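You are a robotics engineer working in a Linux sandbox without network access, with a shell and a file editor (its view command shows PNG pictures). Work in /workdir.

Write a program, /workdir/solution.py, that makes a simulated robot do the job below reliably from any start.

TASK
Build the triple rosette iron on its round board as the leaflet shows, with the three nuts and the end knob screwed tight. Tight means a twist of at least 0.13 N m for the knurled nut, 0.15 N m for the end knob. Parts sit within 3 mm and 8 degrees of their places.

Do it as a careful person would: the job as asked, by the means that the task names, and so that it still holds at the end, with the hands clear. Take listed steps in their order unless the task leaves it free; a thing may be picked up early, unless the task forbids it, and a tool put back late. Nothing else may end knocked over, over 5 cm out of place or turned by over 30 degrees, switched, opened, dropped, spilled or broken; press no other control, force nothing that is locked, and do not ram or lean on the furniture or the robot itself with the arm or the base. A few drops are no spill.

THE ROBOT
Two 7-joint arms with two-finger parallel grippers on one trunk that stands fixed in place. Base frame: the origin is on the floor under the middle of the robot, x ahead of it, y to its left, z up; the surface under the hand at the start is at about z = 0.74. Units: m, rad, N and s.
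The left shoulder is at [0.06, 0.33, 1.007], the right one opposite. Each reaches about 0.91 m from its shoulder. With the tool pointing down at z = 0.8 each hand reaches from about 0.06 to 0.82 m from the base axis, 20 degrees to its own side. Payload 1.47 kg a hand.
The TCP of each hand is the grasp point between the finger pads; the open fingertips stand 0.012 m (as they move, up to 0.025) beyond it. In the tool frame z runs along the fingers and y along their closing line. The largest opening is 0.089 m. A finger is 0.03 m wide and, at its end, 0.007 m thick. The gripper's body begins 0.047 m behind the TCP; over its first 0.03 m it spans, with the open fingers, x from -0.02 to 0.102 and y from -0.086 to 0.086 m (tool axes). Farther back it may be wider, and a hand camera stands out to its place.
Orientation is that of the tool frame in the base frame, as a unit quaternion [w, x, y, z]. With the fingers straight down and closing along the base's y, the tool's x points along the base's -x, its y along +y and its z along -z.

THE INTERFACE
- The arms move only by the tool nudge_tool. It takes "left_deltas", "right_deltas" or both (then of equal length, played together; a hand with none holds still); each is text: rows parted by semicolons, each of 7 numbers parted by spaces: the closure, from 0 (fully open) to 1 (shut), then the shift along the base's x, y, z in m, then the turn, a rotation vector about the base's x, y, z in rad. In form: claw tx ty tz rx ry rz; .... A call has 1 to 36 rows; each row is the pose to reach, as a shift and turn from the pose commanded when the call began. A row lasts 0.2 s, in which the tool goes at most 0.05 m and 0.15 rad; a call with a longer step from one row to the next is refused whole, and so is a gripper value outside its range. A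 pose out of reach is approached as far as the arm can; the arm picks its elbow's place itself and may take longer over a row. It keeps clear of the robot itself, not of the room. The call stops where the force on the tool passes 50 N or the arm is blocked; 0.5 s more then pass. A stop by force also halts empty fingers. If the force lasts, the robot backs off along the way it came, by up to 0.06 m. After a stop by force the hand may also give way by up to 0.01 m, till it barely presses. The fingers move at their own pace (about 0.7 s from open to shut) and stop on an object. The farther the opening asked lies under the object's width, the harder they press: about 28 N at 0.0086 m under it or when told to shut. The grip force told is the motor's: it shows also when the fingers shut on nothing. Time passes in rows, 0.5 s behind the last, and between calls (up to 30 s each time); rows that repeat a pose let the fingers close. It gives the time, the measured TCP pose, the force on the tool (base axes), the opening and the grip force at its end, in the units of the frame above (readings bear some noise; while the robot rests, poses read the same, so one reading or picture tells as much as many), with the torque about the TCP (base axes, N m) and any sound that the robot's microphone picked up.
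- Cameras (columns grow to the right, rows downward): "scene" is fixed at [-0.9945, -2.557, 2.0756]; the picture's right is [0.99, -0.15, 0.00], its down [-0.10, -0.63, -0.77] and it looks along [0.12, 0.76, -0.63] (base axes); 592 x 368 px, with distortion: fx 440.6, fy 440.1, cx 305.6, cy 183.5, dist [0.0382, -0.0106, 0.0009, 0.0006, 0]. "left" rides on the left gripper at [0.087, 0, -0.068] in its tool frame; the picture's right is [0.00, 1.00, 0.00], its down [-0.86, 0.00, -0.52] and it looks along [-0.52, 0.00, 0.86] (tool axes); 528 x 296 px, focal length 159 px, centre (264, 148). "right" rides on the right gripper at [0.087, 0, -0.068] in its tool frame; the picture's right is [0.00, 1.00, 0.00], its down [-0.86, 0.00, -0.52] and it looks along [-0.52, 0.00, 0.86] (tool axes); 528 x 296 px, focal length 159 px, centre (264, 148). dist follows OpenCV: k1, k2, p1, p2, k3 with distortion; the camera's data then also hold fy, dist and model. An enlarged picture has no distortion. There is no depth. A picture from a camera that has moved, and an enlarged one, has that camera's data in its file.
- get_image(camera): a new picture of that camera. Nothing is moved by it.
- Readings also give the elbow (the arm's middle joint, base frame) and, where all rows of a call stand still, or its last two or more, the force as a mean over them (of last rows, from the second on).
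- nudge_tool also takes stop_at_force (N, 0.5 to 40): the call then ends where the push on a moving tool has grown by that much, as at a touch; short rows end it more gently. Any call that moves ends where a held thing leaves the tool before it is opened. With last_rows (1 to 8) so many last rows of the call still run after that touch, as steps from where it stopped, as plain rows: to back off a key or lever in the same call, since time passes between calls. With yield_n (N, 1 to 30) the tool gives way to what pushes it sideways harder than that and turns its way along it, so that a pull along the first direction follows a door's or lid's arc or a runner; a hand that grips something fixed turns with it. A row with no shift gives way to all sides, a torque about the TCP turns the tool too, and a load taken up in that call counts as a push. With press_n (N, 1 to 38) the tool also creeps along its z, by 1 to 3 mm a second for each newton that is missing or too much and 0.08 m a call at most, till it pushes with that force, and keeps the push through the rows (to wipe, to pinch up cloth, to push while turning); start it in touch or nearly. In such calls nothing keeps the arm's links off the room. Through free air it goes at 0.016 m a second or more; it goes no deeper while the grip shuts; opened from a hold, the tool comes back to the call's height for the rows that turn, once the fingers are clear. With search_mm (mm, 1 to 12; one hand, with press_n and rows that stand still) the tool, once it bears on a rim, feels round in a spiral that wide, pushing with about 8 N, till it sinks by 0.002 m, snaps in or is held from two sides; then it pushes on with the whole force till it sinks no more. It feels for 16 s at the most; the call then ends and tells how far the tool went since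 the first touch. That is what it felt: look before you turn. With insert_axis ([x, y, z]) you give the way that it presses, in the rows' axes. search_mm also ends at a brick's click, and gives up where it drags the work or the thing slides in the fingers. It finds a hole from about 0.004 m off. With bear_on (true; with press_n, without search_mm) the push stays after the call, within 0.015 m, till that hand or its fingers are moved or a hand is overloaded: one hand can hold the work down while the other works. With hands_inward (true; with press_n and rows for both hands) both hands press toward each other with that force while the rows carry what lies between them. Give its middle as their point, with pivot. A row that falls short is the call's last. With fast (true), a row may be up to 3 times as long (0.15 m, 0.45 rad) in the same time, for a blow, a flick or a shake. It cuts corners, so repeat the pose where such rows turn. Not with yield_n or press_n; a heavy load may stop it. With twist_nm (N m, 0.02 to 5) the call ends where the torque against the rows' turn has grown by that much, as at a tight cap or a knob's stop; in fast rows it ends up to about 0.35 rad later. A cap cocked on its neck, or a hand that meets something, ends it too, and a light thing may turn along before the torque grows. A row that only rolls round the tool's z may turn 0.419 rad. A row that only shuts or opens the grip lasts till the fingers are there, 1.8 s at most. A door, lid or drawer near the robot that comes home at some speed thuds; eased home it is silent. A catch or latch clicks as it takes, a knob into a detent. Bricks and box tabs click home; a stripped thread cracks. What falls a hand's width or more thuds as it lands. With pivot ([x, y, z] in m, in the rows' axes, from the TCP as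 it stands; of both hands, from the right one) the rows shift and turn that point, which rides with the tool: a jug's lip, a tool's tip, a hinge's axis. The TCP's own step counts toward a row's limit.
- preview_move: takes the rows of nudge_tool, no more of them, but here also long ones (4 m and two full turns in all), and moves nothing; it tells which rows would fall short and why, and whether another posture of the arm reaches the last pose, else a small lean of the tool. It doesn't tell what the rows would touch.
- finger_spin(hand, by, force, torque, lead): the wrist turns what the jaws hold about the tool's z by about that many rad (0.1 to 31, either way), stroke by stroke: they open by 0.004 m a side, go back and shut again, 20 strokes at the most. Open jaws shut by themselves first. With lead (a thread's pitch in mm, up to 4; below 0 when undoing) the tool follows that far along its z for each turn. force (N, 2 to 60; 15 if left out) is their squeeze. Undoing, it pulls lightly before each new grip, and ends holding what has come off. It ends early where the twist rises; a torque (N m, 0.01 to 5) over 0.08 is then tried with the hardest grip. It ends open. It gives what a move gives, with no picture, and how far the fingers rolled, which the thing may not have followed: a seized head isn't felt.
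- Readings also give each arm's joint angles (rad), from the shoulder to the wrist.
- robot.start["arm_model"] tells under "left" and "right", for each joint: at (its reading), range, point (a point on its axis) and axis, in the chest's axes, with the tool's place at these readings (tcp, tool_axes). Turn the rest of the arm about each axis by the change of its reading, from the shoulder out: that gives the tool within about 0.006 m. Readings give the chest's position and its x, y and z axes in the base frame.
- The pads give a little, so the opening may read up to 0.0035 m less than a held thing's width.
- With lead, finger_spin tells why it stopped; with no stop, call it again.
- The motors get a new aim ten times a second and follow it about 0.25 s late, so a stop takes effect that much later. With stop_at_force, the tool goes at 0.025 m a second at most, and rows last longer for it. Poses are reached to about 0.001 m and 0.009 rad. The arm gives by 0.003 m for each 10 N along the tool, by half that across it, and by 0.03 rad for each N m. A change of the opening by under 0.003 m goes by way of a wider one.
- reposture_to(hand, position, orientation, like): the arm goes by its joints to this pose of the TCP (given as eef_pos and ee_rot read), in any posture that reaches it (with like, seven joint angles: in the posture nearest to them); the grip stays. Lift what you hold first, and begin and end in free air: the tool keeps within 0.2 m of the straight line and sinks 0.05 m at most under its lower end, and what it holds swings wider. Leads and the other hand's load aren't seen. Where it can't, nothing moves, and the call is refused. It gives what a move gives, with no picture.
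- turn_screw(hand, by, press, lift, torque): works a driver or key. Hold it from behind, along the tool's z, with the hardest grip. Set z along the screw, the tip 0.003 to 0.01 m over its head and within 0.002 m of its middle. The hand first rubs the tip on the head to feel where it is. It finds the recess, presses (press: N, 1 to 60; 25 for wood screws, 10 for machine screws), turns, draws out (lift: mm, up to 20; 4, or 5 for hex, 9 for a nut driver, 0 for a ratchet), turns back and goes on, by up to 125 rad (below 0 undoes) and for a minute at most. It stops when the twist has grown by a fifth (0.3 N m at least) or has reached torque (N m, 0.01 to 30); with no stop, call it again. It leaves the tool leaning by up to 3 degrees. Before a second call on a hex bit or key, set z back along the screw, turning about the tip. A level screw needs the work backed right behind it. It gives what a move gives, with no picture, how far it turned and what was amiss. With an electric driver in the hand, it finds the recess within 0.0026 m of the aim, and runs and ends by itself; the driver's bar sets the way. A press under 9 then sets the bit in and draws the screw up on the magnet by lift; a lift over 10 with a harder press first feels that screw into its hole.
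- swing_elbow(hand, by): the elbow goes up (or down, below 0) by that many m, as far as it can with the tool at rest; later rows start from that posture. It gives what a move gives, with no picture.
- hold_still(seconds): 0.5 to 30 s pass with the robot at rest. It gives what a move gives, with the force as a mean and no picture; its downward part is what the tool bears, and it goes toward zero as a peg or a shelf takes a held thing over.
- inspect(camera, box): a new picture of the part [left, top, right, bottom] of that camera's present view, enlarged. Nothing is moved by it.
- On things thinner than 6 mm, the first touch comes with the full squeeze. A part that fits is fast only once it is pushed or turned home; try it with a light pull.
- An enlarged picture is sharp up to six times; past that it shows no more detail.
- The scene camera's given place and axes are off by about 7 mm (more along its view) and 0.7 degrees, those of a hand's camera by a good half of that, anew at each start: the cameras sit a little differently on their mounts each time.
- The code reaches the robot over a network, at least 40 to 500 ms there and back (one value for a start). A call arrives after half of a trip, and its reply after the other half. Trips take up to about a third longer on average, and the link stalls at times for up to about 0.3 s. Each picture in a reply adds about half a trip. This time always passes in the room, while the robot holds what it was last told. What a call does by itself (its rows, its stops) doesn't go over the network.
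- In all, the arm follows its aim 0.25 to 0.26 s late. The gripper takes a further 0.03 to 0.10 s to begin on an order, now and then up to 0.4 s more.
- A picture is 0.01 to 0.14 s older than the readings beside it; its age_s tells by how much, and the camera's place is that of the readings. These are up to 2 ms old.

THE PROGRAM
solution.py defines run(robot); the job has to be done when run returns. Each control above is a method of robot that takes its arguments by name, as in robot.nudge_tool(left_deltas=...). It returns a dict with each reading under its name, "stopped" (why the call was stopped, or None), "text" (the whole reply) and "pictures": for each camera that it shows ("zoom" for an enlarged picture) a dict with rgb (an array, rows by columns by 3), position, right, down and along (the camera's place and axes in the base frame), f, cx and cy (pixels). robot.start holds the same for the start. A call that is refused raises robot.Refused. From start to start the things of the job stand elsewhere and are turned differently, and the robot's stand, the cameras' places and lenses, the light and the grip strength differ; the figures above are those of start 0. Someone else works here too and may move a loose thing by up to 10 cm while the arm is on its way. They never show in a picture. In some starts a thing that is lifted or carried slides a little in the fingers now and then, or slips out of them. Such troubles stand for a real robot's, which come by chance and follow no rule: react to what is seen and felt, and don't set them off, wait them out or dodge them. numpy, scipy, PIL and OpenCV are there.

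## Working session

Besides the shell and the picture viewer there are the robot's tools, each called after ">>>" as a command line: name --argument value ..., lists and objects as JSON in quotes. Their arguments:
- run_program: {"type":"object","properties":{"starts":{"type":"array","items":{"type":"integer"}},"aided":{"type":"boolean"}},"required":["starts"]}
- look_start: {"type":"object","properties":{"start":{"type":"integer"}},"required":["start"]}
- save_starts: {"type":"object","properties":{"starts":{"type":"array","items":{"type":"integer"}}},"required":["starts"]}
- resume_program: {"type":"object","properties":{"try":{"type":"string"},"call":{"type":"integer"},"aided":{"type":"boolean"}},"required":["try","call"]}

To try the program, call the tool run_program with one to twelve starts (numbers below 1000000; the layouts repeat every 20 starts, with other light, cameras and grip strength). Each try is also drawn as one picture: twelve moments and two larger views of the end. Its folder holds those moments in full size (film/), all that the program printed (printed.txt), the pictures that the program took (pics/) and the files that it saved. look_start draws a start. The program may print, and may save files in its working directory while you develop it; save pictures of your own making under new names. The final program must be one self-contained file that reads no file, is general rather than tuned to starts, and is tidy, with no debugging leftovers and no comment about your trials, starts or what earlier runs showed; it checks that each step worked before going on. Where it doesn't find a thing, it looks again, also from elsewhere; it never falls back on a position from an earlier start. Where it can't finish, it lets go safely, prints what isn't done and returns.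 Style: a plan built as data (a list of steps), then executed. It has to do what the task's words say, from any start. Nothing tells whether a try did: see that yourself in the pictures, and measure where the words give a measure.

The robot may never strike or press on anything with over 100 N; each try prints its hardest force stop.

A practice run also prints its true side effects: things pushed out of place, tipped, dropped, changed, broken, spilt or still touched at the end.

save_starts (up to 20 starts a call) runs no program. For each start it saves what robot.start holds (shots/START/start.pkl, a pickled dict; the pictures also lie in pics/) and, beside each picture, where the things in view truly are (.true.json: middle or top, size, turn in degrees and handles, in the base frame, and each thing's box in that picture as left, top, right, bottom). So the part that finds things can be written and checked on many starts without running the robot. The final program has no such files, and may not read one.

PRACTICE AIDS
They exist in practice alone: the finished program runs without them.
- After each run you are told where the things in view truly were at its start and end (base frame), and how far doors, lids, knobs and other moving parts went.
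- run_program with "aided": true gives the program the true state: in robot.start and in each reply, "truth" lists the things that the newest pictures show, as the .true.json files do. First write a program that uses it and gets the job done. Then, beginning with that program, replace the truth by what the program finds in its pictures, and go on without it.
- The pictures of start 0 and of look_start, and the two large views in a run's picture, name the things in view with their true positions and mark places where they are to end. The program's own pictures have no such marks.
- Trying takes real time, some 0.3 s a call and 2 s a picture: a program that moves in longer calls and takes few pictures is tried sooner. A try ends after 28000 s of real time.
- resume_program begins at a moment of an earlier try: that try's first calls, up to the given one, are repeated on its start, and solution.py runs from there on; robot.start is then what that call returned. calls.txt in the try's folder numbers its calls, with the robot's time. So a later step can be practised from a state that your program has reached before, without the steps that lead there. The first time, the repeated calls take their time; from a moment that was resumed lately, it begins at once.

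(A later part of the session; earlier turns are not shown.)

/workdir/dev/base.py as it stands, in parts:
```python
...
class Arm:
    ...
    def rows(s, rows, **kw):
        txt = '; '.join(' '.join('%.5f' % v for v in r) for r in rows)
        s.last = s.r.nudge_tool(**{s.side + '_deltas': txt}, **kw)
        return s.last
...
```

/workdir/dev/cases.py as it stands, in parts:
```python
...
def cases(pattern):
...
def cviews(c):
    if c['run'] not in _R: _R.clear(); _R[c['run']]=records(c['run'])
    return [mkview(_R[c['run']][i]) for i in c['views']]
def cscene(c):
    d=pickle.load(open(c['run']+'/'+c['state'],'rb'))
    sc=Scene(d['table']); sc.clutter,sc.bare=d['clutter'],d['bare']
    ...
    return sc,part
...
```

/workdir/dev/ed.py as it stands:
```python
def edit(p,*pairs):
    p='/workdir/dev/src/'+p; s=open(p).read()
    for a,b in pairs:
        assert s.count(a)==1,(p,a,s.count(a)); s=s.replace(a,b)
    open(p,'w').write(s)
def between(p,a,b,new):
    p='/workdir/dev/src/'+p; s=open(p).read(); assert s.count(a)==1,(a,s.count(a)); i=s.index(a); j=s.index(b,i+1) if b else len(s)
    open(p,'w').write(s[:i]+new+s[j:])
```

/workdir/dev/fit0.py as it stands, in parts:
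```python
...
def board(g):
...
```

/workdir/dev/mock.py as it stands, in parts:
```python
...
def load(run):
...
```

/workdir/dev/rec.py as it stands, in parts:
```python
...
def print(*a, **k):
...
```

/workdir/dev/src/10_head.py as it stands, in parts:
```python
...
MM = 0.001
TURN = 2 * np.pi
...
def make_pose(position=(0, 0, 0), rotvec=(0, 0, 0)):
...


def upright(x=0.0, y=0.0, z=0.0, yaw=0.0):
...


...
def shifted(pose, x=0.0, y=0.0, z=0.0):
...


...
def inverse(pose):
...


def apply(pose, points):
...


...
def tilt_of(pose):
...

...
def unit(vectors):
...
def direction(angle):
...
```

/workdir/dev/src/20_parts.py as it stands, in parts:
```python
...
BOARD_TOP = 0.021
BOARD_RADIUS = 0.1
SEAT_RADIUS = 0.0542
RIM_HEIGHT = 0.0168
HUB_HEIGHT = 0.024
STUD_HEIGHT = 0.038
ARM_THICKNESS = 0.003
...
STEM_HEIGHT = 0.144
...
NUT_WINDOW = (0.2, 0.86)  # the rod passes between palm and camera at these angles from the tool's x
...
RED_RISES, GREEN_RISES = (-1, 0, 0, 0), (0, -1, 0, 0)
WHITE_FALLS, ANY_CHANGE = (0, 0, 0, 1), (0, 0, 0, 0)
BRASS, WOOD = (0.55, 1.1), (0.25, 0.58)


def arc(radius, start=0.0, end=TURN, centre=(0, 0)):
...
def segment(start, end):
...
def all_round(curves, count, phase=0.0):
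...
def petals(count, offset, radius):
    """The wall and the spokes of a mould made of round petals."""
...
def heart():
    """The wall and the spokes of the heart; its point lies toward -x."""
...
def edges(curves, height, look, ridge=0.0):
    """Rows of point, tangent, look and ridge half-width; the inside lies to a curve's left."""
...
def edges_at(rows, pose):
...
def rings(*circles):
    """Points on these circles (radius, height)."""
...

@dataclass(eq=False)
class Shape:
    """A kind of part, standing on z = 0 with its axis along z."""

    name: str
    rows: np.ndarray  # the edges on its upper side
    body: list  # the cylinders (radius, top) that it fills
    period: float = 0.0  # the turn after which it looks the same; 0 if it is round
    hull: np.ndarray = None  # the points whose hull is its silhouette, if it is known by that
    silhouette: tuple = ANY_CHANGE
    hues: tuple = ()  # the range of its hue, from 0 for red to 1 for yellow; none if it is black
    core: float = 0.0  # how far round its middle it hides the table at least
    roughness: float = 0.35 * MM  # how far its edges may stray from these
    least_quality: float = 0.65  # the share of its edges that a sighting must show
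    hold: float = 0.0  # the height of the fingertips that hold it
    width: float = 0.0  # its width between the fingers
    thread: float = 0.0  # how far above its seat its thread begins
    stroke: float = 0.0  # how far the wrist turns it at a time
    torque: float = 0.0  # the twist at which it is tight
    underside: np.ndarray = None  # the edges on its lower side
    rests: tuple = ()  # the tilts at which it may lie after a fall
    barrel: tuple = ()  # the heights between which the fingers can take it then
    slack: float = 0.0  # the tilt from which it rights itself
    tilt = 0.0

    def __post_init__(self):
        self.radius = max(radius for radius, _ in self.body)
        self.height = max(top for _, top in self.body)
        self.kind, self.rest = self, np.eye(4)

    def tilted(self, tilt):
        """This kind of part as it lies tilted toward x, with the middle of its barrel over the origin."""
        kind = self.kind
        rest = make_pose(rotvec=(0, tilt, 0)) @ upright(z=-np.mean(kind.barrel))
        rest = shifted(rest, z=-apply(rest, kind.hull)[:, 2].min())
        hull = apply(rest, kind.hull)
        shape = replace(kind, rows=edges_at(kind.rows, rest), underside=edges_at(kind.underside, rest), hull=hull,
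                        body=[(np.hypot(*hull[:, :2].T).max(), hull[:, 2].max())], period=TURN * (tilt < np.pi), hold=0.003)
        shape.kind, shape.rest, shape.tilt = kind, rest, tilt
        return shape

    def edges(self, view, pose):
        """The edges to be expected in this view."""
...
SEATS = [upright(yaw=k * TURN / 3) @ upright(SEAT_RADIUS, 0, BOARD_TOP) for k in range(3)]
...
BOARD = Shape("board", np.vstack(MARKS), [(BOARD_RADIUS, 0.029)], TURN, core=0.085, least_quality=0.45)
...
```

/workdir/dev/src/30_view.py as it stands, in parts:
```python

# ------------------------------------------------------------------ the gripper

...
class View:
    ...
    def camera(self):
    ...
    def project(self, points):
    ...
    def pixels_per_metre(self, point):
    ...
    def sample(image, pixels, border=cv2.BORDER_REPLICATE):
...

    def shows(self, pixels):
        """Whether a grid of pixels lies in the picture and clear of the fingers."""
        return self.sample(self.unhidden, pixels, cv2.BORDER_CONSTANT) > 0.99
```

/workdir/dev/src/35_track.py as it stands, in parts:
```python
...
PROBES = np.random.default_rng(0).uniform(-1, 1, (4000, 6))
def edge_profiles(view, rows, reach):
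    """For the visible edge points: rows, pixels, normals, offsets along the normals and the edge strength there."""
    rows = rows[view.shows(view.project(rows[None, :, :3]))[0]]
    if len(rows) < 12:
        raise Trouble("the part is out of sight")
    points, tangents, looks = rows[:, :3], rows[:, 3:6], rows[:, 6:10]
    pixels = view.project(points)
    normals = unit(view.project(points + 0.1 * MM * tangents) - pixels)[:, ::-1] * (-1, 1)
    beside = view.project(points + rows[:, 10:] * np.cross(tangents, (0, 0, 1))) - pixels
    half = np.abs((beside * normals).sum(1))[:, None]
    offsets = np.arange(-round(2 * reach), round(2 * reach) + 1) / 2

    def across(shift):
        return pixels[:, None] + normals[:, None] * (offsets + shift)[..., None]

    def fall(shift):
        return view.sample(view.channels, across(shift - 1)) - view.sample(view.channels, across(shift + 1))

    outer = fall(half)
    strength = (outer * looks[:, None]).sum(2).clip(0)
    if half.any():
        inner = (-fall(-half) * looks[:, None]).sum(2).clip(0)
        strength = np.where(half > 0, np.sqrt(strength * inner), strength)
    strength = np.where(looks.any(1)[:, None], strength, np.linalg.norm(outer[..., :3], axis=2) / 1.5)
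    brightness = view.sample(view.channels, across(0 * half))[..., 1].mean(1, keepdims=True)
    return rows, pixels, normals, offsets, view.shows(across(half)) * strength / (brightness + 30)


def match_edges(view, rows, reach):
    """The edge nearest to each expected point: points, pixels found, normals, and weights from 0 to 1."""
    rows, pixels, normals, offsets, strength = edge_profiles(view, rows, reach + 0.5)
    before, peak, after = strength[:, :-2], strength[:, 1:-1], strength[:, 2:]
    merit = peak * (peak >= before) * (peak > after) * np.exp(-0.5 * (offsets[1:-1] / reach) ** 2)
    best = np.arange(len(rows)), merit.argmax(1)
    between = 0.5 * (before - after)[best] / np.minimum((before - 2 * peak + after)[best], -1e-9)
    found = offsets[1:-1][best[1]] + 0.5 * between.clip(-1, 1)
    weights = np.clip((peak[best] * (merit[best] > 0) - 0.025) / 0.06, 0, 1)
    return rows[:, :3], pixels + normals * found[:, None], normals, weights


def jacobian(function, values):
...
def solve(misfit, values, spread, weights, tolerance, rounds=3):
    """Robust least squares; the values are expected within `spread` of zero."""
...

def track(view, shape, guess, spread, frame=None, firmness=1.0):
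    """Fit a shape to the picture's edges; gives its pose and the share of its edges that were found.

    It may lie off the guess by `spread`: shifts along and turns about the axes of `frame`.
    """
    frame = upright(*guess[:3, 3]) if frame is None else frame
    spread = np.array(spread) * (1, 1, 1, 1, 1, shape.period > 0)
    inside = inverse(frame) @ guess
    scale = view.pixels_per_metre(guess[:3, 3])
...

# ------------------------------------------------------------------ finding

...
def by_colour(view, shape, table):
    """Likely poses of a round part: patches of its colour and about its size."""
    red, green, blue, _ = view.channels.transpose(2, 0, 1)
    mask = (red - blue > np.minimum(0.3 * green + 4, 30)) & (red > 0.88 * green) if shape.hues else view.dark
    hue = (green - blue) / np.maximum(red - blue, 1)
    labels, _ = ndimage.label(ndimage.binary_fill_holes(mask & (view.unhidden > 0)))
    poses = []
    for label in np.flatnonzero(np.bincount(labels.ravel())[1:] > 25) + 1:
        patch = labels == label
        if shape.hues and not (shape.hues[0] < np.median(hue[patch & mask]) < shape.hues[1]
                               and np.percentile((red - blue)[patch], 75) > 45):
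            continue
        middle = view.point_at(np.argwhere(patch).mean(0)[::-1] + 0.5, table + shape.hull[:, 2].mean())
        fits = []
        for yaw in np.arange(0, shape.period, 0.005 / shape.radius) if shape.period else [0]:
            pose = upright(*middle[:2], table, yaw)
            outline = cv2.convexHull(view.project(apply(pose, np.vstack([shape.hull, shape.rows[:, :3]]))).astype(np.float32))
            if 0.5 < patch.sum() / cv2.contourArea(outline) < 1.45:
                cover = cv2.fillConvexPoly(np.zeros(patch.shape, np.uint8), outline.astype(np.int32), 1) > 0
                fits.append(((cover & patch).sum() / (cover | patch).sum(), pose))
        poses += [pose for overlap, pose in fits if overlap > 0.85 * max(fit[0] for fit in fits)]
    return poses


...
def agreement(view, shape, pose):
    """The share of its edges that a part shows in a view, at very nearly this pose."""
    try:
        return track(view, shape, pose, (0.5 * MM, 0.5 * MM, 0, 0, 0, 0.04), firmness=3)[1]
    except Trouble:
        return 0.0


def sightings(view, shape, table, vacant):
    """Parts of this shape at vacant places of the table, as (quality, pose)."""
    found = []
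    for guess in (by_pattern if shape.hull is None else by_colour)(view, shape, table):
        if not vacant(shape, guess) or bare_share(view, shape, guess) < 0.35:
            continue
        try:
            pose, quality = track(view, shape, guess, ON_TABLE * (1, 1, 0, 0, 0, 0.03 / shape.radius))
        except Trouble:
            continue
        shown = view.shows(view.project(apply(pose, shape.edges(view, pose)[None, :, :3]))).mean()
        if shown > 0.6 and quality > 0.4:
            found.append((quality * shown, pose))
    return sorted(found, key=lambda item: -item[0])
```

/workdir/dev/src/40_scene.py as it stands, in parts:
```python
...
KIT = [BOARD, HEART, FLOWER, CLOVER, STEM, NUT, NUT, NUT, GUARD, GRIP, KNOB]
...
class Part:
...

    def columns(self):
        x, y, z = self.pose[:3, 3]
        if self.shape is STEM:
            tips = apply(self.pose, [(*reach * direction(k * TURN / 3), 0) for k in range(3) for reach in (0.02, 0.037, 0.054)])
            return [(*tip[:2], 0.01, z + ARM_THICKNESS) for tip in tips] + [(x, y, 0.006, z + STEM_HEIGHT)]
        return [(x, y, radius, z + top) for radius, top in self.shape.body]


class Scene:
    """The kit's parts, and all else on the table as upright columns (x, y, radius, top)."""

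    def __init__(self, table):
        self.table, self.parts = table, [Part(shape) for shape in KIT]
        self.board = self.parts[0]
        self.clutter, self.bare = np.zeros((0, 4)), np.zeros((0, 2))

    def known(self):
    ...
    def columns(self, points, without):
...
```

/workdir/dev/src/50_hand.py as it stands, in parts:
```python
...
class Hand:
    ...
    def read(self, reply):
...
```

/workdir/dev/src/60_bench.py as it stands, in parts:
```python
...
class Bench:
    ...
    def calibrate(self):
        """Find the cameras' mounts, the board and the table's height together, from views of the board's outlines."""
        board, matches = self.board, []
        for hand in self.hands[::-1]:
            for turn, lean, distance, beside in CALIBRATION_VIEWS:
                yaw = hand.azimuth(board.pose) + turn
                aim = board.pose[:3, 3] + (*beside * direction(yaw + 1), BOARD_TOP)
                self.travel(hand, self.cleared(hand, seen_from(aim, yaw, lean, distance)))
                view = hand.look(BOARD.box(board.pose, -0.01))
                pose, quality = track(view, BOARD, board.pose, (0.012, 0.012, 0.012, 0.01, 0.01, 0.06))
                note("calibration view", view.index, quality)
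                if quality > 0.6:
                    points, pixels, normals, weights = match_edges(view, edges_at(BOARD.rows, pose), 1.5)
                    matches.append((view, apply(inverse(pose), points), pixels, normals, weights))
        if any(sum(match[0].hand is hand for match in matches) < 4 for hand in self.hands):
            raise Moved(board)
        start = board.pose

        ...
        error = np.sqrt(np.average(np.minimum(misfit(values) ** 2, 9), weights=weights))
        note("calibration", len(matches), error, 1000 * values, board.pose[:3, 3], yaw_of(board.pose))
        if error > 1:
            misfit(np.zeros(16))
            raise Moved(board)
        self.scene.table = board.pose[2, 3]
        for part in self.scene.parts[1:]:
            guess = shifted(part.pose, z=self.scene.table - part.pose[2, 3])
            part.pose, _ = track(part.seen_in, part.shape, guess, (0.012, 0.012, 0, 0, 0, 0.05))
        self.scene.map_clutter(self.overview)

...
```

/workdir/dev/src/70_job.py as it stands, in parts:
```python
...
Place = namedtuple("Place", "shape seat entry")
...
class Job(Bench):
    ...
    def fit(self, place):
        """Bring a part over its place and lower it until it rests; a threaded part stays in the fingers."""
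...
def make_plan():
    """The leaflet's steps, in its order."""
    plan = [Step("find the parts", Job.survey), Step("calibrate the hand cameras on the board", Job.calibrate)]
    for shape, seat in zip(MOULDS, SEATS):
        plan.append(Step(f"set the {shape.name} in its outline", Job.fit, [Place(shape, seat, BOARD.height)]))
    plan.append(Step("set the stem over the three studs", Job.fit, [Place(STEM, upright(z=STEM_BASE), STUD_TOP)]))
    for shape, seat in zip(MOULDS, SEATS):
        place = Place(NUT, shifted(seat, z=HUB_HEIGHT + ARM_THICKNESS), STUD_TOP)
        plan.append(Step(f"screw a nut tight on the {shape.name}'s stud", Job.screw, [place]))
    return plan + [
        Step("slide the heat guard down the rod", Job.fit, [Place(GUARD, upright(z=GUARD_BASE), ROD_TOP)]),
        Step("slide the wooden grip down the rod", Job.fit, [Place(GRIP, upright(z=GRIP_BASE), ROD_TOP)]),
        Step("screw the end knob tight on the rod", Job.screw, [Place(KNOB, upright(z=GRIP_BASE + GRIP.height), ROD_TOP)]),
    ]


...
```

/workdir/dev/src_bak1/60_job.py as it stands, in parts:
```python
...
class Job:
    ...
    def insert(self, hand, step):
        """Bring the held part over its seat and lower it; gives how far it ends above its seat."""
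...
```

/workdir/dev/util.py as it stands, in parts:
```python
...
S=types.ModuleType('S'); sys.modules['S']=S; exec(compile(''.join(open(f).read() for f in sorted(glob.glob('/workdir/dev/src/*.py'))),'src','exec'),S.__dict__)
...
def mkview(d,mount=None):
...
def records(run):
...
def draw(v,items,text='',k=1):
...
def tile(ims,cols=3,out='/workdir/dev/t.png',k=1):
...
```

```bash
cd /workdir/dev; cat > e1.py <<'E'
from cases import *
def evidence(view, kind, scale):
    red, green, blue, white = view.channels.transpose(2, 0, 1)
    if kind.hull is None:
        tone = np.log(np.maximum(white, 0) + 30)
        return np.tanh(5*(cv2.GaussianBlur(tone,(0,0),0.6*MM*scale)-cv2.GaussianBlur(tone,(0,0),2.5*MM*scale))).clip(0)*(green<1.2*red+4)*(blue>0.55*red)
    if kind.hues==BRASS: return ((blue<0.28*red)&(green>0.66*red)&(green<1.05*red)&(red>45)).astype(np.float32)
    if kind.hues: return ((blue<0.45*red)&(green<0.65*red)&(red>45)).astype(np.float32)
    return view.dark.astype(np.float32)
if __name__=='__main__':
    C=cases('032*'); ims=[]
    for k in map(int,sys.argv[1:]):
        c=C[k]; V=cviews(c); kind={s.name:s for s in KIT}[c['name']]
        for v in (V[1],V[3]):
            e=evidence(v,kind,v.pixels_per_metre(np.array(c['truth']['centre'])))*v.unhidden
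            ims+= [v.rgb[...,::-1],np.dstack([(255*e).astype(np.uint8)]*3)]
    tile(ims,4,k=0.75)
E
python e1.py 0 4 8 11 12 13
```

```text
(no output)
```

View /workdir/dev/t.png

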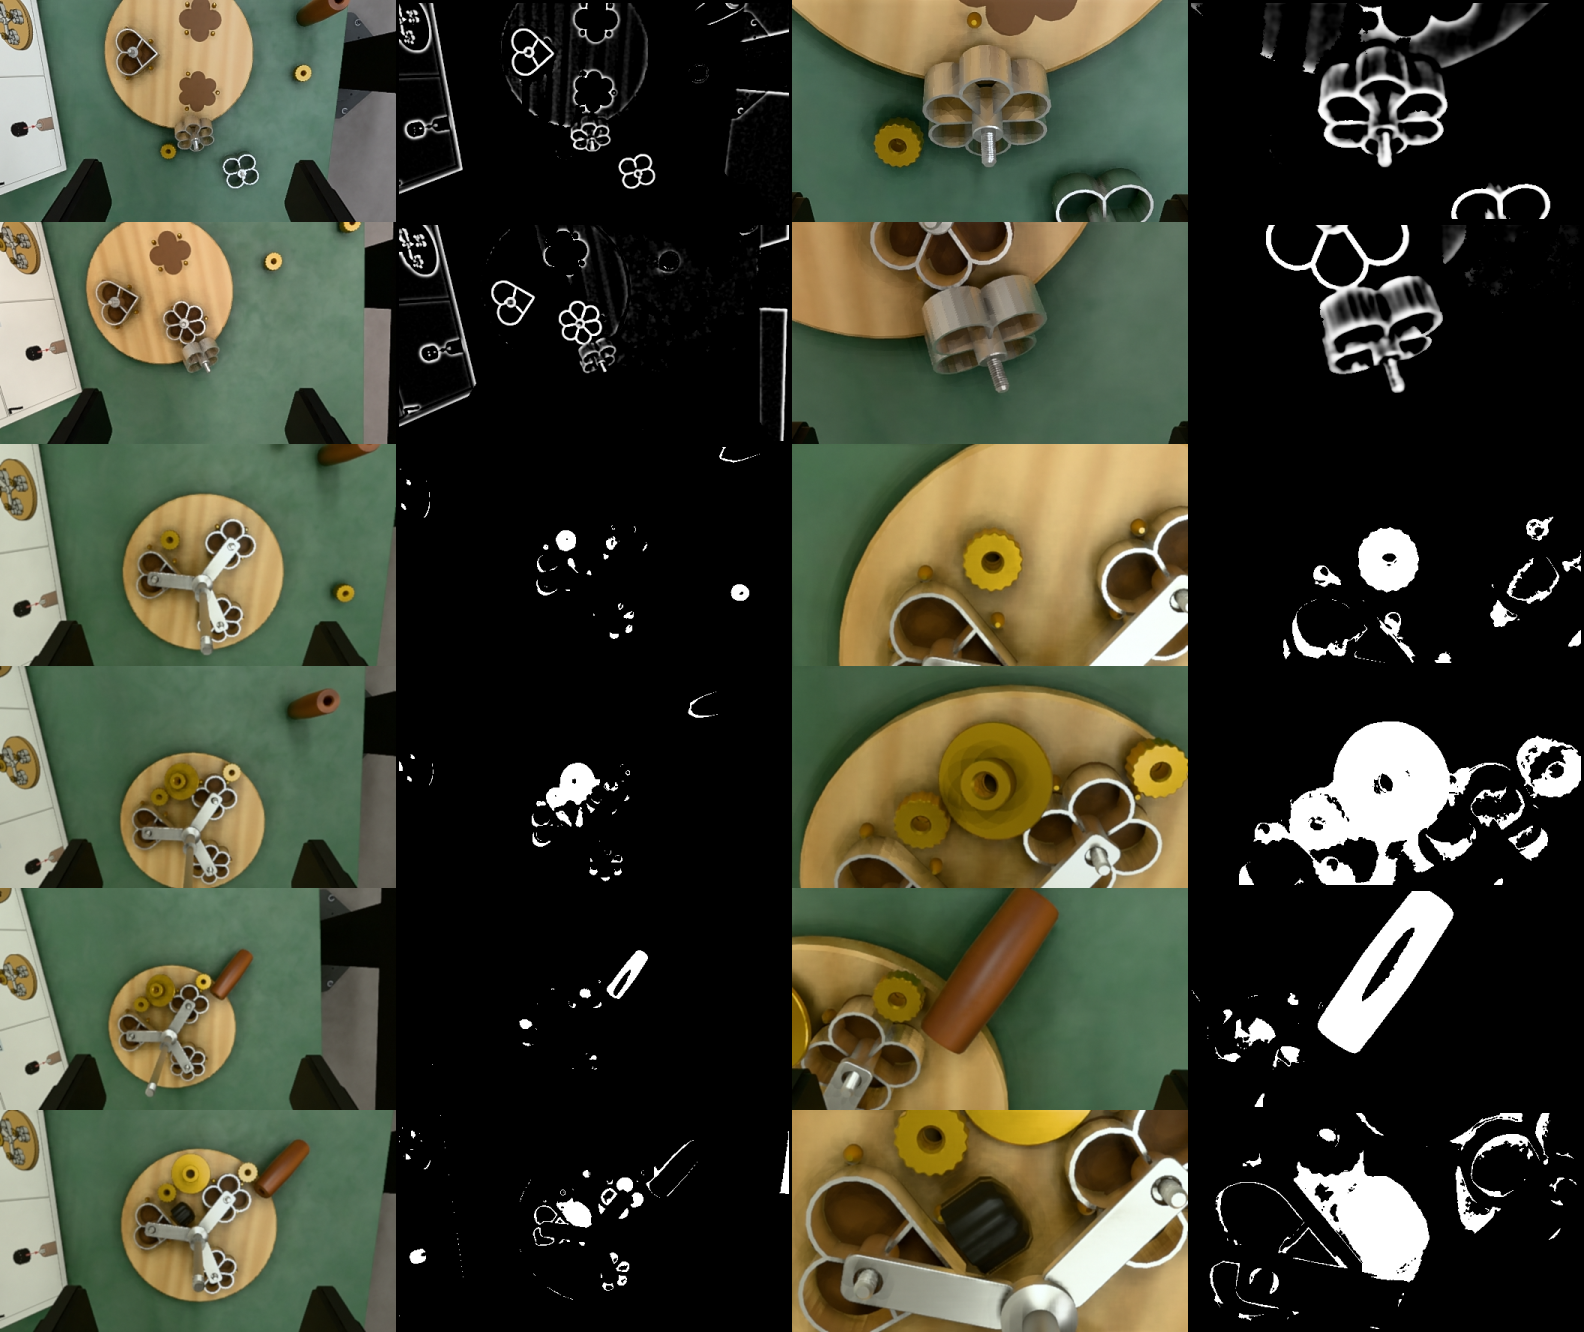

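```bash
cd /workdir/dev; python - <<'E'
from ed import *
between('35_track.py','def track(view, shape','# ------------------------------------------------------------------ finding','''def track(views, shape, guess, spread, frame=None, firmness=1.0):
    """Fit a shape to the edges in these views; gives its pose and the share of its edges that were found.

    It may lie off the guess by `spread`: shifts along and turns about the axes of `frame`.
    """
    frame = upright(*guess[:3, 3]) if frame is None else frame
    spread = np.array(spread) * (1, 1, 1, 1, 1, shape.period > 0)
    inside = inverse(frame) @ guess
    scale = np.mean([view.pixels_per_metre(guess[:3, 3]) for view in views])
    tolerance = max(1.0, shape.roughness * scale)

    def posed(change):
        return frame @ make_pose(change[:3], change[3:]) @ inside

    def expected(view, change):
        return edges_at(shape.edges(view, posed(change)), posed(change))

    def misfit_of(change, matches):
        def misfit(other):
            moved = posed(other) @ inverse(posed(change))
            return np.concatenate([((view.project(apply(moved, points)) - pixels) * normals).sum(1)
                                   for view, points, pixels, normals, _ in matches])
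        return misfit

    change = np.zeros(6)
    span = scale * (np.linalg.norm(spread[:3]) + np.linalg.norm(spread[3:]) * shape.radius)
    for share in (1, 0.5, 0.25, 0.12):
        trials, merit = np.vstack([np.zeros(6), PROBES * spread * share]), 0
        for view in views:
            *profiled, offsets, strength = edge_profiles(view, expected(view, change), min(70, share * span + 2))
            strength = ndimage.gaussian_filter1d(strength ** 2 / (strength ** 2 + 0.01), max(1, share * span / 6), axis=1)
            slopes = jacobian(misfit_of(change, [(view, *profiled, None)]), change)[1]
            index = np.rint(2 * (trials @ slopes.T - offsets[0])).astype(int).clip(0, len(offsets) - 1)
            merit += strength[np.arange(len(strength)), index].sum(1)
        change = change + trials[merit.argmax()]
    for reach in (3, 2, 1.5, 1.5):
        matches = [(view, *match_edges(view, expected(view, change), reach * tolerance)) for view in views]
        misfit, weights = misfit_of(change, matches), np.concatenate([match[4] for match in matches])
        change = solve(misfit, change, spread / firmness, weights / tolerance ** 2, reach * tolerance / 2)
    return posed(change), float(np.mean(weights * (np.abs(misfit(change)) < 1.2 * tolerance)))


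''')
edit('35_track.py',('''"""For the visible edge points: rows, pixels''','''"""For the visible edges: points, pixels'''),
('return rows, pixels, normals, offsets, view.shows','return points, pixels, normals, offsets, view.shows'),
('rows, pixels, normals, offsets, strength = edge_profiles(view, rows, reach + 0.5)','points, pixels, normals, offsets, strength = edge_profiles(view, rows, reach + 0.5)'),
('best = np.arange(len(rows)), merit','best = np.arange(len(points)), merit'),
('return rows[:, :3], pixels + normals','return points, pixels + normals'),
('track(view, shape, pose, (0.5','track([view], shape, pose, (0.5'),('track(view, shape, guess, ON','track([view], shape, guess, ON'))
import re
p='src/60_bench.py'; s=open(p).read(); s=s.replace('track(view,','track([view],').replace('track(part.seen_in,','track([part.seen_in],'); open(p,'w').write(s)
E
grep -n "track(" src/*.py
cat > g1.py <<'E'
from cases import *
import time
def evidence(view, kind, scale):
    red, green, blue, white = view.channels.transpose(2, 0, 1)
    if kind.hull is None:
        tone = np.log(np.maximum(white, 0) + 30)
        ridge=np.tanh(5*(cv2.GaussianBlur(tone,(0,0),0.6*MM*scale)-cv2.GaussianBlur(tone,(0,0),2.5*MM*scale))).clip(0)
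        return ridge*(green<1.25*red+4)*np.clip((blue/(red+1)-0.55)/0.15,0,1)
    if kind.hues==BRASS: return ((blue<0.28*red)&(green>0.66*red)&(green<1.05*red)&(red>45)).astype(np.float32)
    if kind.hues: return ((blue<0.45*red)&(green<0.65*red)&(red>45)).astype(np.float32)
    return (view.dark&(red-blue<15)).astype(np.float32)
def consensus(views, kind, low, high, pitch):
    grid = np.stack(np.meshgrid(*(np.arange(a, b, pitch,dtype=np.float32) for a, b in zip(low, high)), indexing="ij"), -1)
    total=count=0
    for view in views:
        scale=view.focal/(view.camera[2,3]-low[2])
        pixels=view.project(grid.reshape(len(grid),-1,3)); shown=view.shows(pixels)
        total=total+shown*view.sample(cv2.GaussianBlur(evidence(view,kind,scale),(0,0),0.4*pitch*scale),pixels); count=count+shown
    return grid,((total/np.maximum(count,1.5))**2).reshape(grid.shape[:3])
def unexplained(sc,grid,volume):
    for part in sc.known():
        if part.shape is BOARD: cols=[(*part.pose[:2,3],BOARD_RADIUS,sc.table+BOARD_TOP+0.002)]
        else: cols=[(x,y,r+0.001,t+0.002) for x,y,r,t in part.columns()]
        for x,y,r,top in cols:
            near=np.hypot(grid[:,:,0,0]-x,grid[:,:,0,1]-y)<r
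            volume[near]*=grid[0,0,:,2]>top
    return volume
def traces(sc,views,kind,low,high):
    pitch=0.003
    grid,volume=consensus(views,kind,(*low,sc.table),(*high,sc.table+0.07),pitch)
    volume=unexplained(sc,grid,volume)
    clutter=np.zeros(volume.shape[:2]); 
    if len(sc.clutter):
        d=cdist(grid[:,:,0,:2].reshape(-1,2),sc.clutter[:,:2][((sc.clutter[:,:2]>np.array(low)-.02)&(sc.clutter[:,:2]<np.array(high)+.02)).all(1)]).min(1,initial=1).reshape(clutter.shape)
        volume[d<0.015]*=0.2
    volume[cdist(grid[:,:,0,:2].reshape(-1,2),np.vstack([sc.bare[::7],sc.board.pose[:2,3]])).min(1).reshape(clutter.shape)>0.1]=0
    mass=ndimage.gaussian_filter(volume,0.55*kind.radius/pitch,mode='constant')
    out=[]
    for _ in range(3):
        i=np.unravel_index(mass.argmax(),mass.shape); out.append((mass[i],grid[i]))
        mass[np.linalg.norm(grid[:,:,0,:2]-grid[i][:2],axis=2)<1.5*kind.radius]=0
    return out
if __name__=='__main__':
  for k,c in enumerate(cases('032*')):
    sc,part=cscene(c); sc.clutter=sc.clutter[sc.clutter[:,2]<0.009]; V=cviews(c); kind=part.shape; t0=time.time()
    T=traces(sc,V[:3],kind,c['last'][:2]-0.2,c['last'][:2]+0.2)
    print(k,c['name'],c['truth']['tilt'],*[f"{m:.3f} {(1000*(p-c['truth']['centre'])).round()}" for m,p in T],f'{time.time()-t0:.1f}s')
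E
python g1.py
```

```text
src/35_track.py:63:def track(views, shape, guess, spread, frame=None, firmness=1.0):
src/35_track.py:186:        return track([view], shape, pose, (0.5 * MM, 0.5 * MM, 0, 0, 0, 0.04), firmness=3)[1]
src/35_track.py:198:            pose, quality = track([view], shape, guess, ON_TABLE * (1, 1, 0, 0, 0, 0.03 / shape.radius))
src/60_bench.py:142:                pose, quality = track([view], BOARD, board.pose, (0.012, 0.012, 0.012, 0.01, 0.01, 0.06))
src/60_bench.py:170:            part.pose, _ = track([part.seen_in], part.shape, guess, (0.012, 0.012, 0, 0, 0, 0.05))
src/60_bench.py:176:        pose, quality = track([view], part.shape, part.pose, (spread, spread, 0, 0, 0, spread / part.shape.radius / 2))
src/60_bench.py:188:            pose, quality = track([view], shape, self.board.pose, (spread, spread, 0, 0, 0, 13 * spread))
src/60_bench.py:199:        fits = [track([view], shape, guess, spread, pads, firmness=3) for spread in IN_FINGERS]
src/60_bench.py:209:        pose, quality = track([view], part.shape, seat, (2 * MM, 2 * MM, 4 * MM, 0, 0, 0.006 / part.shape.radius))
0 flower mould 32 0.067 [-61.  46.  11.] 0.062 [ 2. -2.  2.] 0.048 [  74. -110.   23.] 0.4s
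1 clover mould 8 0.090 [ 2. -1.  1.] 0.044 [  65. -154.  -14.] 0.043 [89. 14. 10.] 0.3s
2 flower mould 19 0.119 [ 4.  2. -0.] 0.077 [10. 47.  6.] 0.030 [-32.  29.  -3.] 0.2s
3 clover mould 12 0.109 [-2. -1.  1.] 0.086 [-95. -46.   4.] 0.070 [-83.  -1.  10.] 0.2s
4 clover mould 46 0.071 [ 17. -54.  21.] 0.048 [ 95. -90.  21.] 0.045 [ 5. -9. 12.] 0.2s
5 heart mould 0 0.097 [-2. -4.  2.] 0.021 [187. -70.  11.] 0.019 [-29.  32.  -1.] 0.4s
6 flower mould 30 0.100 [ -77. -118.   15.] 0.070 [ 1. -4. -0.] 0.038 [139.  77.  12.] 0.2s
7 clover mould 0 0.107 [ 2. -1.  2.] 0.100 [-67. -52.   2.] 0.063 [11. 56. -7.] 0.2s
8 nut 0 0.478 [-1.  4.  5.] 0.259 [-208.   70.    2.] 0.247 [-121. -113.    5.] 0.3s
9 nut 0 0.701 [93. 24.  8.] 0.604 [ 0. -0. 11.] 0.209 [-120.   93.   -1.] 0.2s
10 nut 180 0.699 [ 122. -270.   29.] 0.254 [ 107. -261.   50.] 0.252 [  29. -285.   41.] 0.2s
11 heat guard 22 0.661 [3. 3. 9.] 0.281 [33. 24.  6.] 0.136 [-33.   0.   9.] 0.4s
12 wooden grip 109 0.806 [-14. -14.  -6.] 0.632 [1. 1. 9.] 0.448 [19. 13. 18.] 0.2s
13 end knob 90 0.450 [2. 0. 8.] 0.040 [-19.   3.   2.] 0.034 [ 2. 21. 14.] 0.2s
14 clover mould 0 0.090 [1. 1. 5.] 0.072 [10. 46. 14.] 0.048 [88. 10. 14.] 0.3s
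15 flower mould 37 0.066 [76. 74. 11.] 0.045 [109. -91.  23.] 0.037 [-2.  2.  2.] 0.3s
16 clover mould 33 0.053 [  36. -112.   25.] 0.050 [-0.  2. -2.] 0.037 [-78. -22.   4.] 0.2s
17 heart mould 29 0.096 [31. 65. 17.] 0.059 [-2. -4.  5.] 0.033 [-128.  122.   20.] 0.5s
18 flower mould 10 0.114 [ 4. -3.  1.] 0.052 [ 1. 42. -5.] 0.034 [-125.  174.    4.] 0.2s
19 clover mould 0 0.124 [ 63. -77.  26.] 0.114 [ 3. -2.  5.] 0.069 [ 48. -11.  11.] 0.2s
20 heart mould 32 0.055 [133.  51.  13.] 0.045 [ 1. -3.  4.] 0.024 [205.  -3.  25.] 0.3s
21 flower mould 21 0.076 [ 1. -2. -9.] 0.055 [130.  43.  -9.] 0.016 [-44.   1. -27.] 0.2s
22 clover mould 0 0.095 [2. 1. 2.] 0.071 [-73.  61.  -1.] 0.034 [146.  37.   8.] 0.4s
23 heart mould 6 0.095 [ 4. -1.  2.] 0.029 [-119.  182.    5.] 0.020 [ 124. -127.   -4.] 0.2s
24 flower mould 139 0.093 [  24. -192.   29.] 0.078 [12. -6. 11.] 0.064 [-102.    9.   23.] 0.2s
25 clover mould 0 0.078 [ 2. -3.  5.] 0.078 [95. -3.  5.] 0.033 [ 80. 168.  -1.] 0.2s
26 heart mould 0 0.093 [6. 1. 2.] 0.022 [183. 157.   2.] 0.020 [ 117. -107.   11.] 0.3s
27 flower mould 9 0.085 [ 0. -2.  1.] 0.055 [ 81. -23.  -2.] 0.036 [ 180. -131.    4.] 0.2s
28 clover mould 20 0.112 [-69.  69.  -3.] 0.102 [ 3.  9. -3.] 0.093 [12. 54. -6.] 0.2s
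29 heart mould 0 0.085 [ 4. -6.  5.] 0.055 [-32. 159.   2.] 0.025 [ 199. -165.   11.] 0.3s
30 flower mould 27 0.088 [-34.   5.  -6.] 0.053 [-73. 164.  -9.] 0.045 [11. -1. -3.] 0.2s
31 clover mould 0 0.115 [1. 6. 5.] 0.084 [ 58. 168.  26.] 0.047 [103. 159.  29.] 0.2s
```

```bash
cd /workdir/dev; cat > p1.py <<'E'
from util import *
# peg positions in the board's frame, from calibration views
acc=0
for run in ('031_start201','031_start202','031_start204','031_start207'):
    d=pickle.load(open(sorted(glob.glob(f'/workdir/runs/{run}/state_*next2.pkl'))[0],'rb')); R=records('/workdir/runs/'+run); board=d['parts'][0][1]
    x,y=np.meshgrid(np.arange(-.1,.1,.00025),np.arange(-.1,.1,.00025))
    for i in range(14,26):
        v=mkview(R[i],d['hands'][R[i]['side']=='right'][0])
        q=v.project(apply(board,np.dstack([x,y,np.full_like(x,BOARD_TOP+0.005)]))); im=v.sample(v.channels,q); r,g,b=im[...,0],im[...,1],im[...,2]
        acc=acc+((b<0.3*r)&(g>0.55*r))*v.shows(q)
acc=cv2.GaussianBlur(acc.astype(np.float32),(0,0),3)
lab,n=ndimage.label(acc>0.5*acc.max())
for k in range(1,n+1):
    m=lab==k; p=np.array([x[m].mean(),y[m].mean(),BOARD_TOP]); s=np.argmin([np.linalg.norm(p-S[:3,3]) for S in SEATS]); l=apply(inverse(SEATS[s]),p)
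    print(s,1000*l[:2],round(1000*np.hypot(*l[:2]),1),round(np.degrees(np.arctan2(l[1],l[0]))),round(np.sqrt(m.sum()/np.pi)/4,1))
E
python p1.py
```

```text
2 [ 5.555 23.263] 23.9 77 2.8
2 [22.477 -6.084] 23.3 -15 2.7
0 [ 13.82  -31.008] 33.9 -66 2.8
2 [-23.892   6.314] 24.7 165 2.8
2 [ -6.97  -23.002] 24.0 -107 2.7
0 [-17.663 -17.033] 24.5 -136 2.8
0 [21.76   0.007] 21.8 0 2.7
0 [-17.614  16.943] 24.4 136 2.8
1 [-27.882  -0.172] 27.9 -180 2.8
0 [13.78  30.965] 33.9 66 2.8
1 [12.837 23.47 ] 26.8 61 2.8
1 [ 12.766 -23.719] 26.9 -62 2.7
```

```bash
cd /workdir/dev; python - <<'E'
from ed import *
edit('20_parts.py',
('BOARD_RADIUS = 0.1\n','PEG_TOP = 0.029\nBOARD_RADIUS = 0.1\n'),
('BRASS, WOOD = (0.55, 1.1), (0.25, 0.58)\n','HUES = {"brass": (0.55, 1.1), "wood": (0.25, 0.58)}  # from 0 for red to 1 for yellow\n'))
between('20_parts.py','@dataclass(eq=False)','# ------------------------------------------------------------------ the gripper','''@dataclass(eq=False)
class Shape:
    """A kind of part, standing on z = 0 with its axis along z."""

    name: str
    material: str
    rows: np.ndarray  # the edges on its upper side
    body: list  # the cylinders (radius, top) around its axis that it fills
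    pillars: list = None  # upright columns (x, y, radius, top) that fill it more closely
    period: float = 0.0  # the turn after which it looks the same; 0 if it is round
    hull: np.ndarray = None  # the points whose hull is its silhouette, if it is known by that
    core: float = 0.0  # how far round its middle it hides the table at least
    roughness: float = 0.35 * MM  # how far its edges may stray from these
    least_quality: float = 0.65  # the share of its edges that a sighting must show
    hold: float = 0.0  # the height of the fingertips that hold it
    width: float = 0.0  # its width between the fingers
    thread: float = 0.0  # how far above its seat its thread begins
    stroke: float = 0.0  # how far the wrist turns it at a time
    torque: float = 0.0  # the twist at which it is tight
    askew: float = 0.0  # the tilt up to which it is taken as if it stood upright
    rests: tuple = ()  # the tilts at which it may lie after a fall
    underside: np.ndarray = None  # the edges on its lower side
    crown: np.ndarray = None  # more edges on its upper side, which tell that from the lower one
    barrel: tuple = ()  # the heights between which the fingers can take it when it lies
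    releases: tuple = ()  # the tilts from which it falls upright, or at least part of the way
    tilt = spin = 0.0

    def __post_init__(self):
        self.radius = max(radius for radius, _ in self.body)
        self.height = max(top for _, top in self.body)
        self.pillars = self.pillars or [(0, 0, radius, top) for radius, top in self.body]
        self.points = np.vstack([rows[:, :3] for rows in (self.rows, self.underside, self.crown, self.hull)
                                 if rows is not None])
        self.kind, self.rest = self, np.eye(4)

    def tilted(self, tilt, spin=0.0):
        """This kind of part, spun about its axis and tilted toward x, with its barrel's middle over the origin."""
        kind = self.kind
        spun = apply(upright(yaw=spin), kind.points)
        sides = spun[[spun[:, 1].argmin(), spun[:, 1].argmax()]]
        middle = *sides.mean(0)[:2] * (kind.period > 0), np.mean(kind.barrel)
        rest = make_pose(rotvec=(0, tilt, 0)) @ upright(*np.negative(middle), spin)
        points = apply(rest, kind.points)
        rest = shifted(rest, z=-points[:, 2].min())
        shape = replace(kind, rows=edges_at(kind.rows, rest), underside=edges_at(kind.underside, rest), crown=None,
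                        hull=None if kind.hull is None else apply(rest, kind.hull), pillars=None,
                        body=[(np.hypot(*points[:, :2].T).max(), np.ptp(points[:, 2]))],
                        period=TURN * (tilt < np.pi), width=np.ptp(sides[:, 1]))
        shape.kind, shape.rest, shape.tilt, shape.spin = kind, rest, tilt, spin
        shape.waist = -points[:, 2].min()
        shape.hold = max(0.003, shape.waist - 0.014)
        return shape

    def edges(self, view, pose):
        """The edges to be expected in this view."""
        facing = unit(apply(inverse(pose @ self.rest), view.camera[:3, 3]))[2]
        face = self.underside if facing < -0.1 and self.underside is not None else self.rows
        if self.hull is None:
            return face
        pixels = view.project(apply(pose, self.hull)).astype(np.float32)
        corners = self.hull[cv2.convexHull(pixels, clockwise=True, returnPoints=False).ravel()]
        sides = [segment(start, end) for start, end in zip(corners, np.roll(corners, -1, 0))]
        outline = edges(sides, 0, GREEN_RISES if self.material == "black" else ANY_CHANGE)
        return np.vstack([face, outline]) if abs(facing) > 0.3 else outline

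    def box(self, pose, margin=0.0):
        """Points that bound the part's edges, for framing a picture."""
        top = (self.rows if self.hull is None and not self.tilt else self.points)[:, 2].max()
        return apply(pose, rings((self.radius + margin, 0), (self.radius + margin, top)))


def mould(name, wall, spokes, period):
    rim = edges(wall + spokes, RIM_HEIGHT, WHITE_FALLS, 0.0008)
    stud = [(0.0064, HUB_HEIGHT), (0.003, STUD_HEIGHT)]
    cells = [(*0.75 * point, 0.25 * np.linalg.norm(point) + MM, RIM_HEIGHT) for point in rim[::4, :2]]
    return Shape(name, "steel", rim, [(0.03, RIM_HEIGHT)] + stud, cells + [(0, 0, *size) for size in stud], period,
                 core=0.0015, hold=0.026, width=0.006, askew=0.95, rests=(np.pi,), barrel=(0, RIM_HEIGHT),
                 underside=np.vstack([edges_at(rim, upright(z=-RIM_HEIGHT)), edges([arc(0.0064)], 0, WHITE_FALLS)]),
                 crown=np.vstack([edges([arc(radius)], top, WHITE_FALLS) for radius, top in stud]),
                 releases=(0.9, np.pi / 2))


OUTLINES = [heart(), petals(6, 0.018, 0.01), petals(4, 0.01555, 0.0124)]
HEART = mould("heart mould", *OUTLINES[0], TURN)
FLOWER = mould("flower mould", *OUTLINES[1], TURN / 6)
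CLOVER = mould("clover mould", *OUTLINES[2], TURN / 4)
MOULDS = [HEART, FLOWER, CLOVER]

SEATS = [upright(yaw=k * TURN / 3) @ upright(SEAT_RADIUS, 0, BOARD_TOP) for k in range(3)]
MARKS = [edges_at(edges(wall, 0, RED_RISES), seat) for (wall, _), seat in zip(OUTLINES, SEATS)]
PEGS = [[(0.0218, 0), (0.0138, 0.031), (0.0138, -0.031), (-0.0176, 0.017), (-0.0176, -0.017)],
        0.0273 * direction(np.radians([60, 180, 300])), 0.0239 * direction(np.radians([75, 165, 255, 345]))]
BOARD = Shape("board", "beech", np.vstack(MARKS), [(BOARD_RADIUS, PEG_TOP)],
              [(*apply(seat, (*peg, 0))[:2], 0.004, PEG_TOP) for pegs, seat in zip(PEGS, SEATS) for peg in pegs]
              + [(0, 0, BOARD_RADIUS, BOARD_TOP)], TURN, core=0.085, least_quality=0.45)

ARM_SIDES = [segment((0.014, -0.008), (0.058, -0.008)), segment((0.062, -0.004), (0.062, 0.004)),
             segment((0.058, 0.008), (0.014, 0.008))]
STEM = Shape("stem", "steel", edges(all_round(ARM_SIDES, 3), ARM_THICKNESS, WHITE_FALLS),
             [(0.063, 0.01), (0.008, STEM_HEIGHT)],
             [(*reach * direction(k * TURN / 3), 0.01, ARM_THICKNESS) for k in range(3) for reach in (0.02, 0.037, 0.054)]
             + [(0, 0, 0.006, top) for top in np.linspace(0.024, STEM_HEIGHT, 5)],
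             TURN / 3, core=0.006, least_quality=0.7, hold=0.11, width=0.008, askew=0.7)
NUT = Shape("nut", "brass", edges([arc(0.01115), arc(0.0042)], 0.0147, ANY_CHANGE), [(0.0115, 0.015)],
            hull=rings((0.0066, 0), (0.01125, 0.0052), (0.01125, 0.0145)), roughness=0.5 * MM,
            hold=0.006, width=0.0225, thread=0.0068, stroke=NUT_WINDOW[1] - NUT_WINDOW[0], torque=0.13,
            askew=0.45, rests=(0.85, np.pi / 2, np.pi), underside=edges([arc(0.0066)] * 3 + [arc(0.004)], 0, ANY_CHANGE),
            barrel=(0.0052, 0.0145), releases=(0.27, 1.12, 1.84))
GUARD = Shape("heat guard", "brass", edges([arc(0.0098), arc(0.0058)], 0.014, ANY_CHANGE),
              [(0.024, 0.003), (0.01, 0.014)], hull=rings((0.0238, 0.0005), (0.0238, 0.0022)), hold=0.005, width=0.02,
              askew=0.9, rests=(np.pi,), underside=edges([arc(0.0048)] * 2, 0, ANY_CHANGE),
              barrel=(0, 0.0025), releases=(1.0, 2.4))
GRIP = Shape("wooden grip", "wood", edges([arc(0.0115), arc(0.0058)], 0.08, ANY_CHANGE), [(0.014, 0.08)],
             hull=rings((0.0115, 0), (0.0126, 0.0015), (0.014, 0.04), (0.0126, 0.0785), (0.0115, 0.08)),
             least_quality=0.6, hold=0.042, width=0.0275,
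             askew=0.6, rests=(np.pi / 2,), underside=edges([arc(0.0115), arc(0.0058)], 0, ANY_CHANGE),
             barrel=(0.039, 0.041), releases=(0.04,))
KNOB = Shape("end knob", "black", edges([arc(0.0095)], 0.021, ANY_CHANGE)[:1], [(0.014, 0.021)],
             hull=rings((0.0137, 0), (0.0137, 0.0158), (0.0095, 0.0208)), roughness=0.7 * MM,
             least_quality=0.72, hold=0.004, width=0.0275, thread=0.007, stroke=1.6, torque=0.15,
             askew=0.45, rests=(np.pi / 2, np.pi), underside=edges([arc(0.005)] * 2, 0, ANY_CHANGE),
             barrel=(0, 0.0158), releases=(0.27, 1.84))

''')
edit('35_track.py',
('''    mask = (red - blue > np.minimum(0.3 * green + 4, 30)) & (red > 0.88 * green) if shape.hues else view.dark
''','''    hues = HUES.get(shape.material)
    mask = (red - blue > np.minimum(0.3 * green + 4, 30)) & (red > 0.88 * green) if hues else view.dark
'''),
('''        if shape.hues and not (shape.hues[0] < np.median(hue[patch & mask]) < shape.hues[1]
                               and np.percentile((red - blue)[patch], 75) > 45):''',
'''        if hues and not (hues[0] < np.median(hue[patch & mask]) < hues[1]
                         and np.percentile((red - blue)[patch], 75) > 45):'''))
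edit('70_job.py',('Place(shape, seat, BOARD.height)','Place(shape, seat, PEG_TOP)'))
between('40_scene.py','    def columns(self):','class Scene:','''    def columns(self):
        pillars = np.array(self.shape.pillars)
        tops = apply(self.pose, pillars[:, [0, 1, 3]])
        return np.column_stack([tops[:, :2], pillars[:, 2], tops[:, 2] + pillars[:, 2] * np.sin(tilt_of(self.pose))])


''')
E
cat > src/37_locate.py <<'E'

# ------------------------------------------------------------------ finding a part that has fallen

def evidence(view, material, scale):
    """Where a picture shows this material, from 0 to 1; steel is known by its bright grey edges."""
    red, green, blue, white = view.channels.transpose(2, 0, 1)
    if material == "steel":
        tone = np.log(np.maximum(white, 0) + 30)
        fine, coarse = (cv2.GaussianBlur(tone, (0, 0), blur * MM * scale) for blur in (0.6, 2.5))
        return np.tanh(5 * (fine - coarse)).clip(0) * (green < 1.25 * red + 4) * np.clip(7 * blue / (red + 1) - 4, 0, 1)
    if material == "black":
        return view.dark & (red - blue < 15)
    low, high = HUES[material]
    hue = (green - blue) / np.maximum(red - blue, 1)
    return (low < hue) & (hue < high) & (blue < 0.28 * red) & (red > 45)


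def consensus(views, kind, others, low, high, pitch):
    """A grid of points, and how far the views agree that this kind's material is there and is not that of the others."""
    grid = np.stack(np.meshgrid(*(np.arange(a, b, pitch) for a, b in zip(low, high)), indexing="ij"), -1)
    total = count = 0
    for view in views:
        scale = view.focal / (view.camera[2, 3] - low[2])
        image = evidence(view, kind.material, scale) * (1 - view.covered(others, 0.002))
        pixels = view.project(grid.reshape(len(grid), -1, 3))
        shown = view.shows(pixels)
        total, count = total + shown * view.sample(cv2.GaussianBlur(image, (0, 0), 0.4 * pitch * scale), pixels), count + shown
    return grid, (total / np.maximum(count, 1.5)).reshape(grid.shape[:3]) ** 2


def attitudes(kind, step=0.2):
    """For each direction that the axis of such a part may take, the part's turns about it."""
    spins = np.arange(0, kind.period, step) if kind.period else [0]
    for tilt in np.arange(0, max(kind.rests, default=kind.askew) + step / 2, step):
        for yaw in np.arange(0, TURN, step / max(abs(np.sin(tilt)), 0.01)):
            yield [Rotation.from_euler("ZYZ", (yaw, tilt, spin)).as_matrix() for spin in spins]


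def locate(views, kind, others, centre):
    """The pose of a part that lies about this point in any attitude, and the share of its edges that were found."""
    views = [view for view in views if view.shows(view.project(centre[None, None])).all()]
    shape = kind if kind.crown is None else replace(kind, rows=np.vstack([kind.rows, kind.crown]))
    size = max(0.025, np.linalg.norm(kind.points - kind.points.mean(0), axis=1).max())
    grid, volume = consensus(views, kind, others, centre - 1.7 * size, centre + 1.7 * size, size / 16)
    volume, strides = ndimage.gaussian_filter(volume, 1), np.array([grid.shape[1] * grid.shape[2], grid.shape[2], 1])
    cells = (27 + np.array(list(itertools.product(range(-8, 9, 2), repeat=3)))) @ strides
    guesses = []
    for turns in attitudes(kind):
        face = shape.rows if turns[0][2, 2] > 0 or shape.underside is None else shape.underside
        points = (face[:, :3] if kind.hull is None else kind.points)[::2]
        steps = np.rint((points - points.mean(0)) @ np.swapaxes(turns, 1, 2) * 16 / size).astype(int) @ strides
        scores = volume.ravel().take(cells[:, None, None] + steps, mode="clip").mean(2)
        cell, turn = np.unravel_index(scores.argmax(), scores.shape)
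        guess = make_pose(grid.reshape(-1, 3)[cells[cell]], Rotation.from_matrix(turns[turn]).as_rotvec())
        guesses.append((scores.max(), guess, upright(*-points.mean(0))))
    guesses.sort(key=lambda item: -item[0])
    fits, axes = [(np.eye(4), 0.0)], []
    for score, frame, inside in guesses:
        if score > 0.5 * guesses[0][0] and all(axis @ frame[:3, 2] < 0.92 for axis in axes):
            axes.append(frame[:3, 2])
            with contextlib.suppress(Trouble):
                fits.append(track(views, shape, frame @ inside, [0.12 * size] * 3 + [0.25, 0.25, 0.12], frame))
    return max(fits, key=lambda fit: fit[1])
E
python - <<'E'
import sys; sys.path.insert(0,'/workdir/dev')
from ed import *
edit('30_view.py',('''    def shows(self, pixels):''','''    def covered(self, parts, margin):
        """The pixels on which these parts may lie."""
        mask = np.zeros(self.bare.shape, np.float32)
        for part in parts:
            for x, y, radius, top in part.shape.pillars:
                rim = [(*point, z) for point in arc(radius + margin, centre=(x, y)) for z in (0, top + 0.6 * margin)]
                cv2.fillConvexPoly(mask, cv2.convexHull(self.project(apply(part.pose, rim)).astype(np.int32)), 1)
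        return mask

    def shows(self, pixels):'''))
E
cat > g2.py <<'E'
from cases import *
import time
MID={'heart mould':(-0.003,0,.019)}
def middle(kind,pose): return apply(pose,MID.get(kind.name,(0,0,kind.height/2)))
if __name__=='__main__':
  ims=[]
  for k,c in enumerate(cases('032*')):
    if len(sys.argv)>1 and str(k) not in sys.argv[1:]: continue
    sc,part=cscene(c); V=cviews(c); kind=part.shape; t=np.array(c['truth']['centre']); out=[]
    others=[p for p in sc.known() if p.shape.material==kind.material]
    for views in (V[:3],V[3:]):
        t0=time.time(); pose,q=locate(views,kind,others,t+(0.004,-0.003,0.004) if kind is not STEM else t-(0,0,.06))
        out.append(f"q {q:.2f} tilt {np.degrees(np.arccos(pose[2,2])):4.0f} off {(1000*(middle(kind,pose)-t)).round(1)} {time.time()-t0:.1f}s")
    print(k,c['name'],c['truth']['tilt'],*out,sep='\t',flush=True)
    ims+=[draw(v,[(kind,pose)],f'{k} {q:.2f}')[:,80:448] for v in V[3:]]
  if len(ims)<25: tile(ims,3)
E
python g2.py
```

```text
Traceback (most recent call last):
  File "<stdin>", line 5, in <module>
  File "/workdir/dev/ed.py", line 7, in between
    p='/workdir/dev/src/'+p; s=open(p).read(); assert s.count(a)==1,(a,s.count(a)); i=s.index(a); j=s.index(b,i+1) if b else len(s)
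                                                                                                    ~~~~~~~^^^^^^^
ValueError: substring not found
Traceback (most recent call last):
  File "/workdir/dev/g2.py", line 1, in <module>
    from cases import *
  File "/workdir/dev/cases.py", line 1, in <module>
    from util import *
  File "/workdir/dev/util.py", line 5, in <module>
    S=types.ModuleType('S'); sys.modules['S']=S; exec(compile(''.join(open(f).read() for f in sorted(glob.glob('/workdir/dev/src/*.py'))),'src','exec'),S.__dict__)
                                                 ~~~~^^^^^^^^^^^^^^^^^^^^^^^^^^^^^^^^^^^^^^^^^^^^^^^^^^^^^^^^^^^^^^^^^^^^^^^^^^^^^^^^^^^^^^^^^^^^^^^^^^^^^^^^^^^^^^
  File "src", line 249, in <module>
NameError: name 'BRASS' is not defined
```

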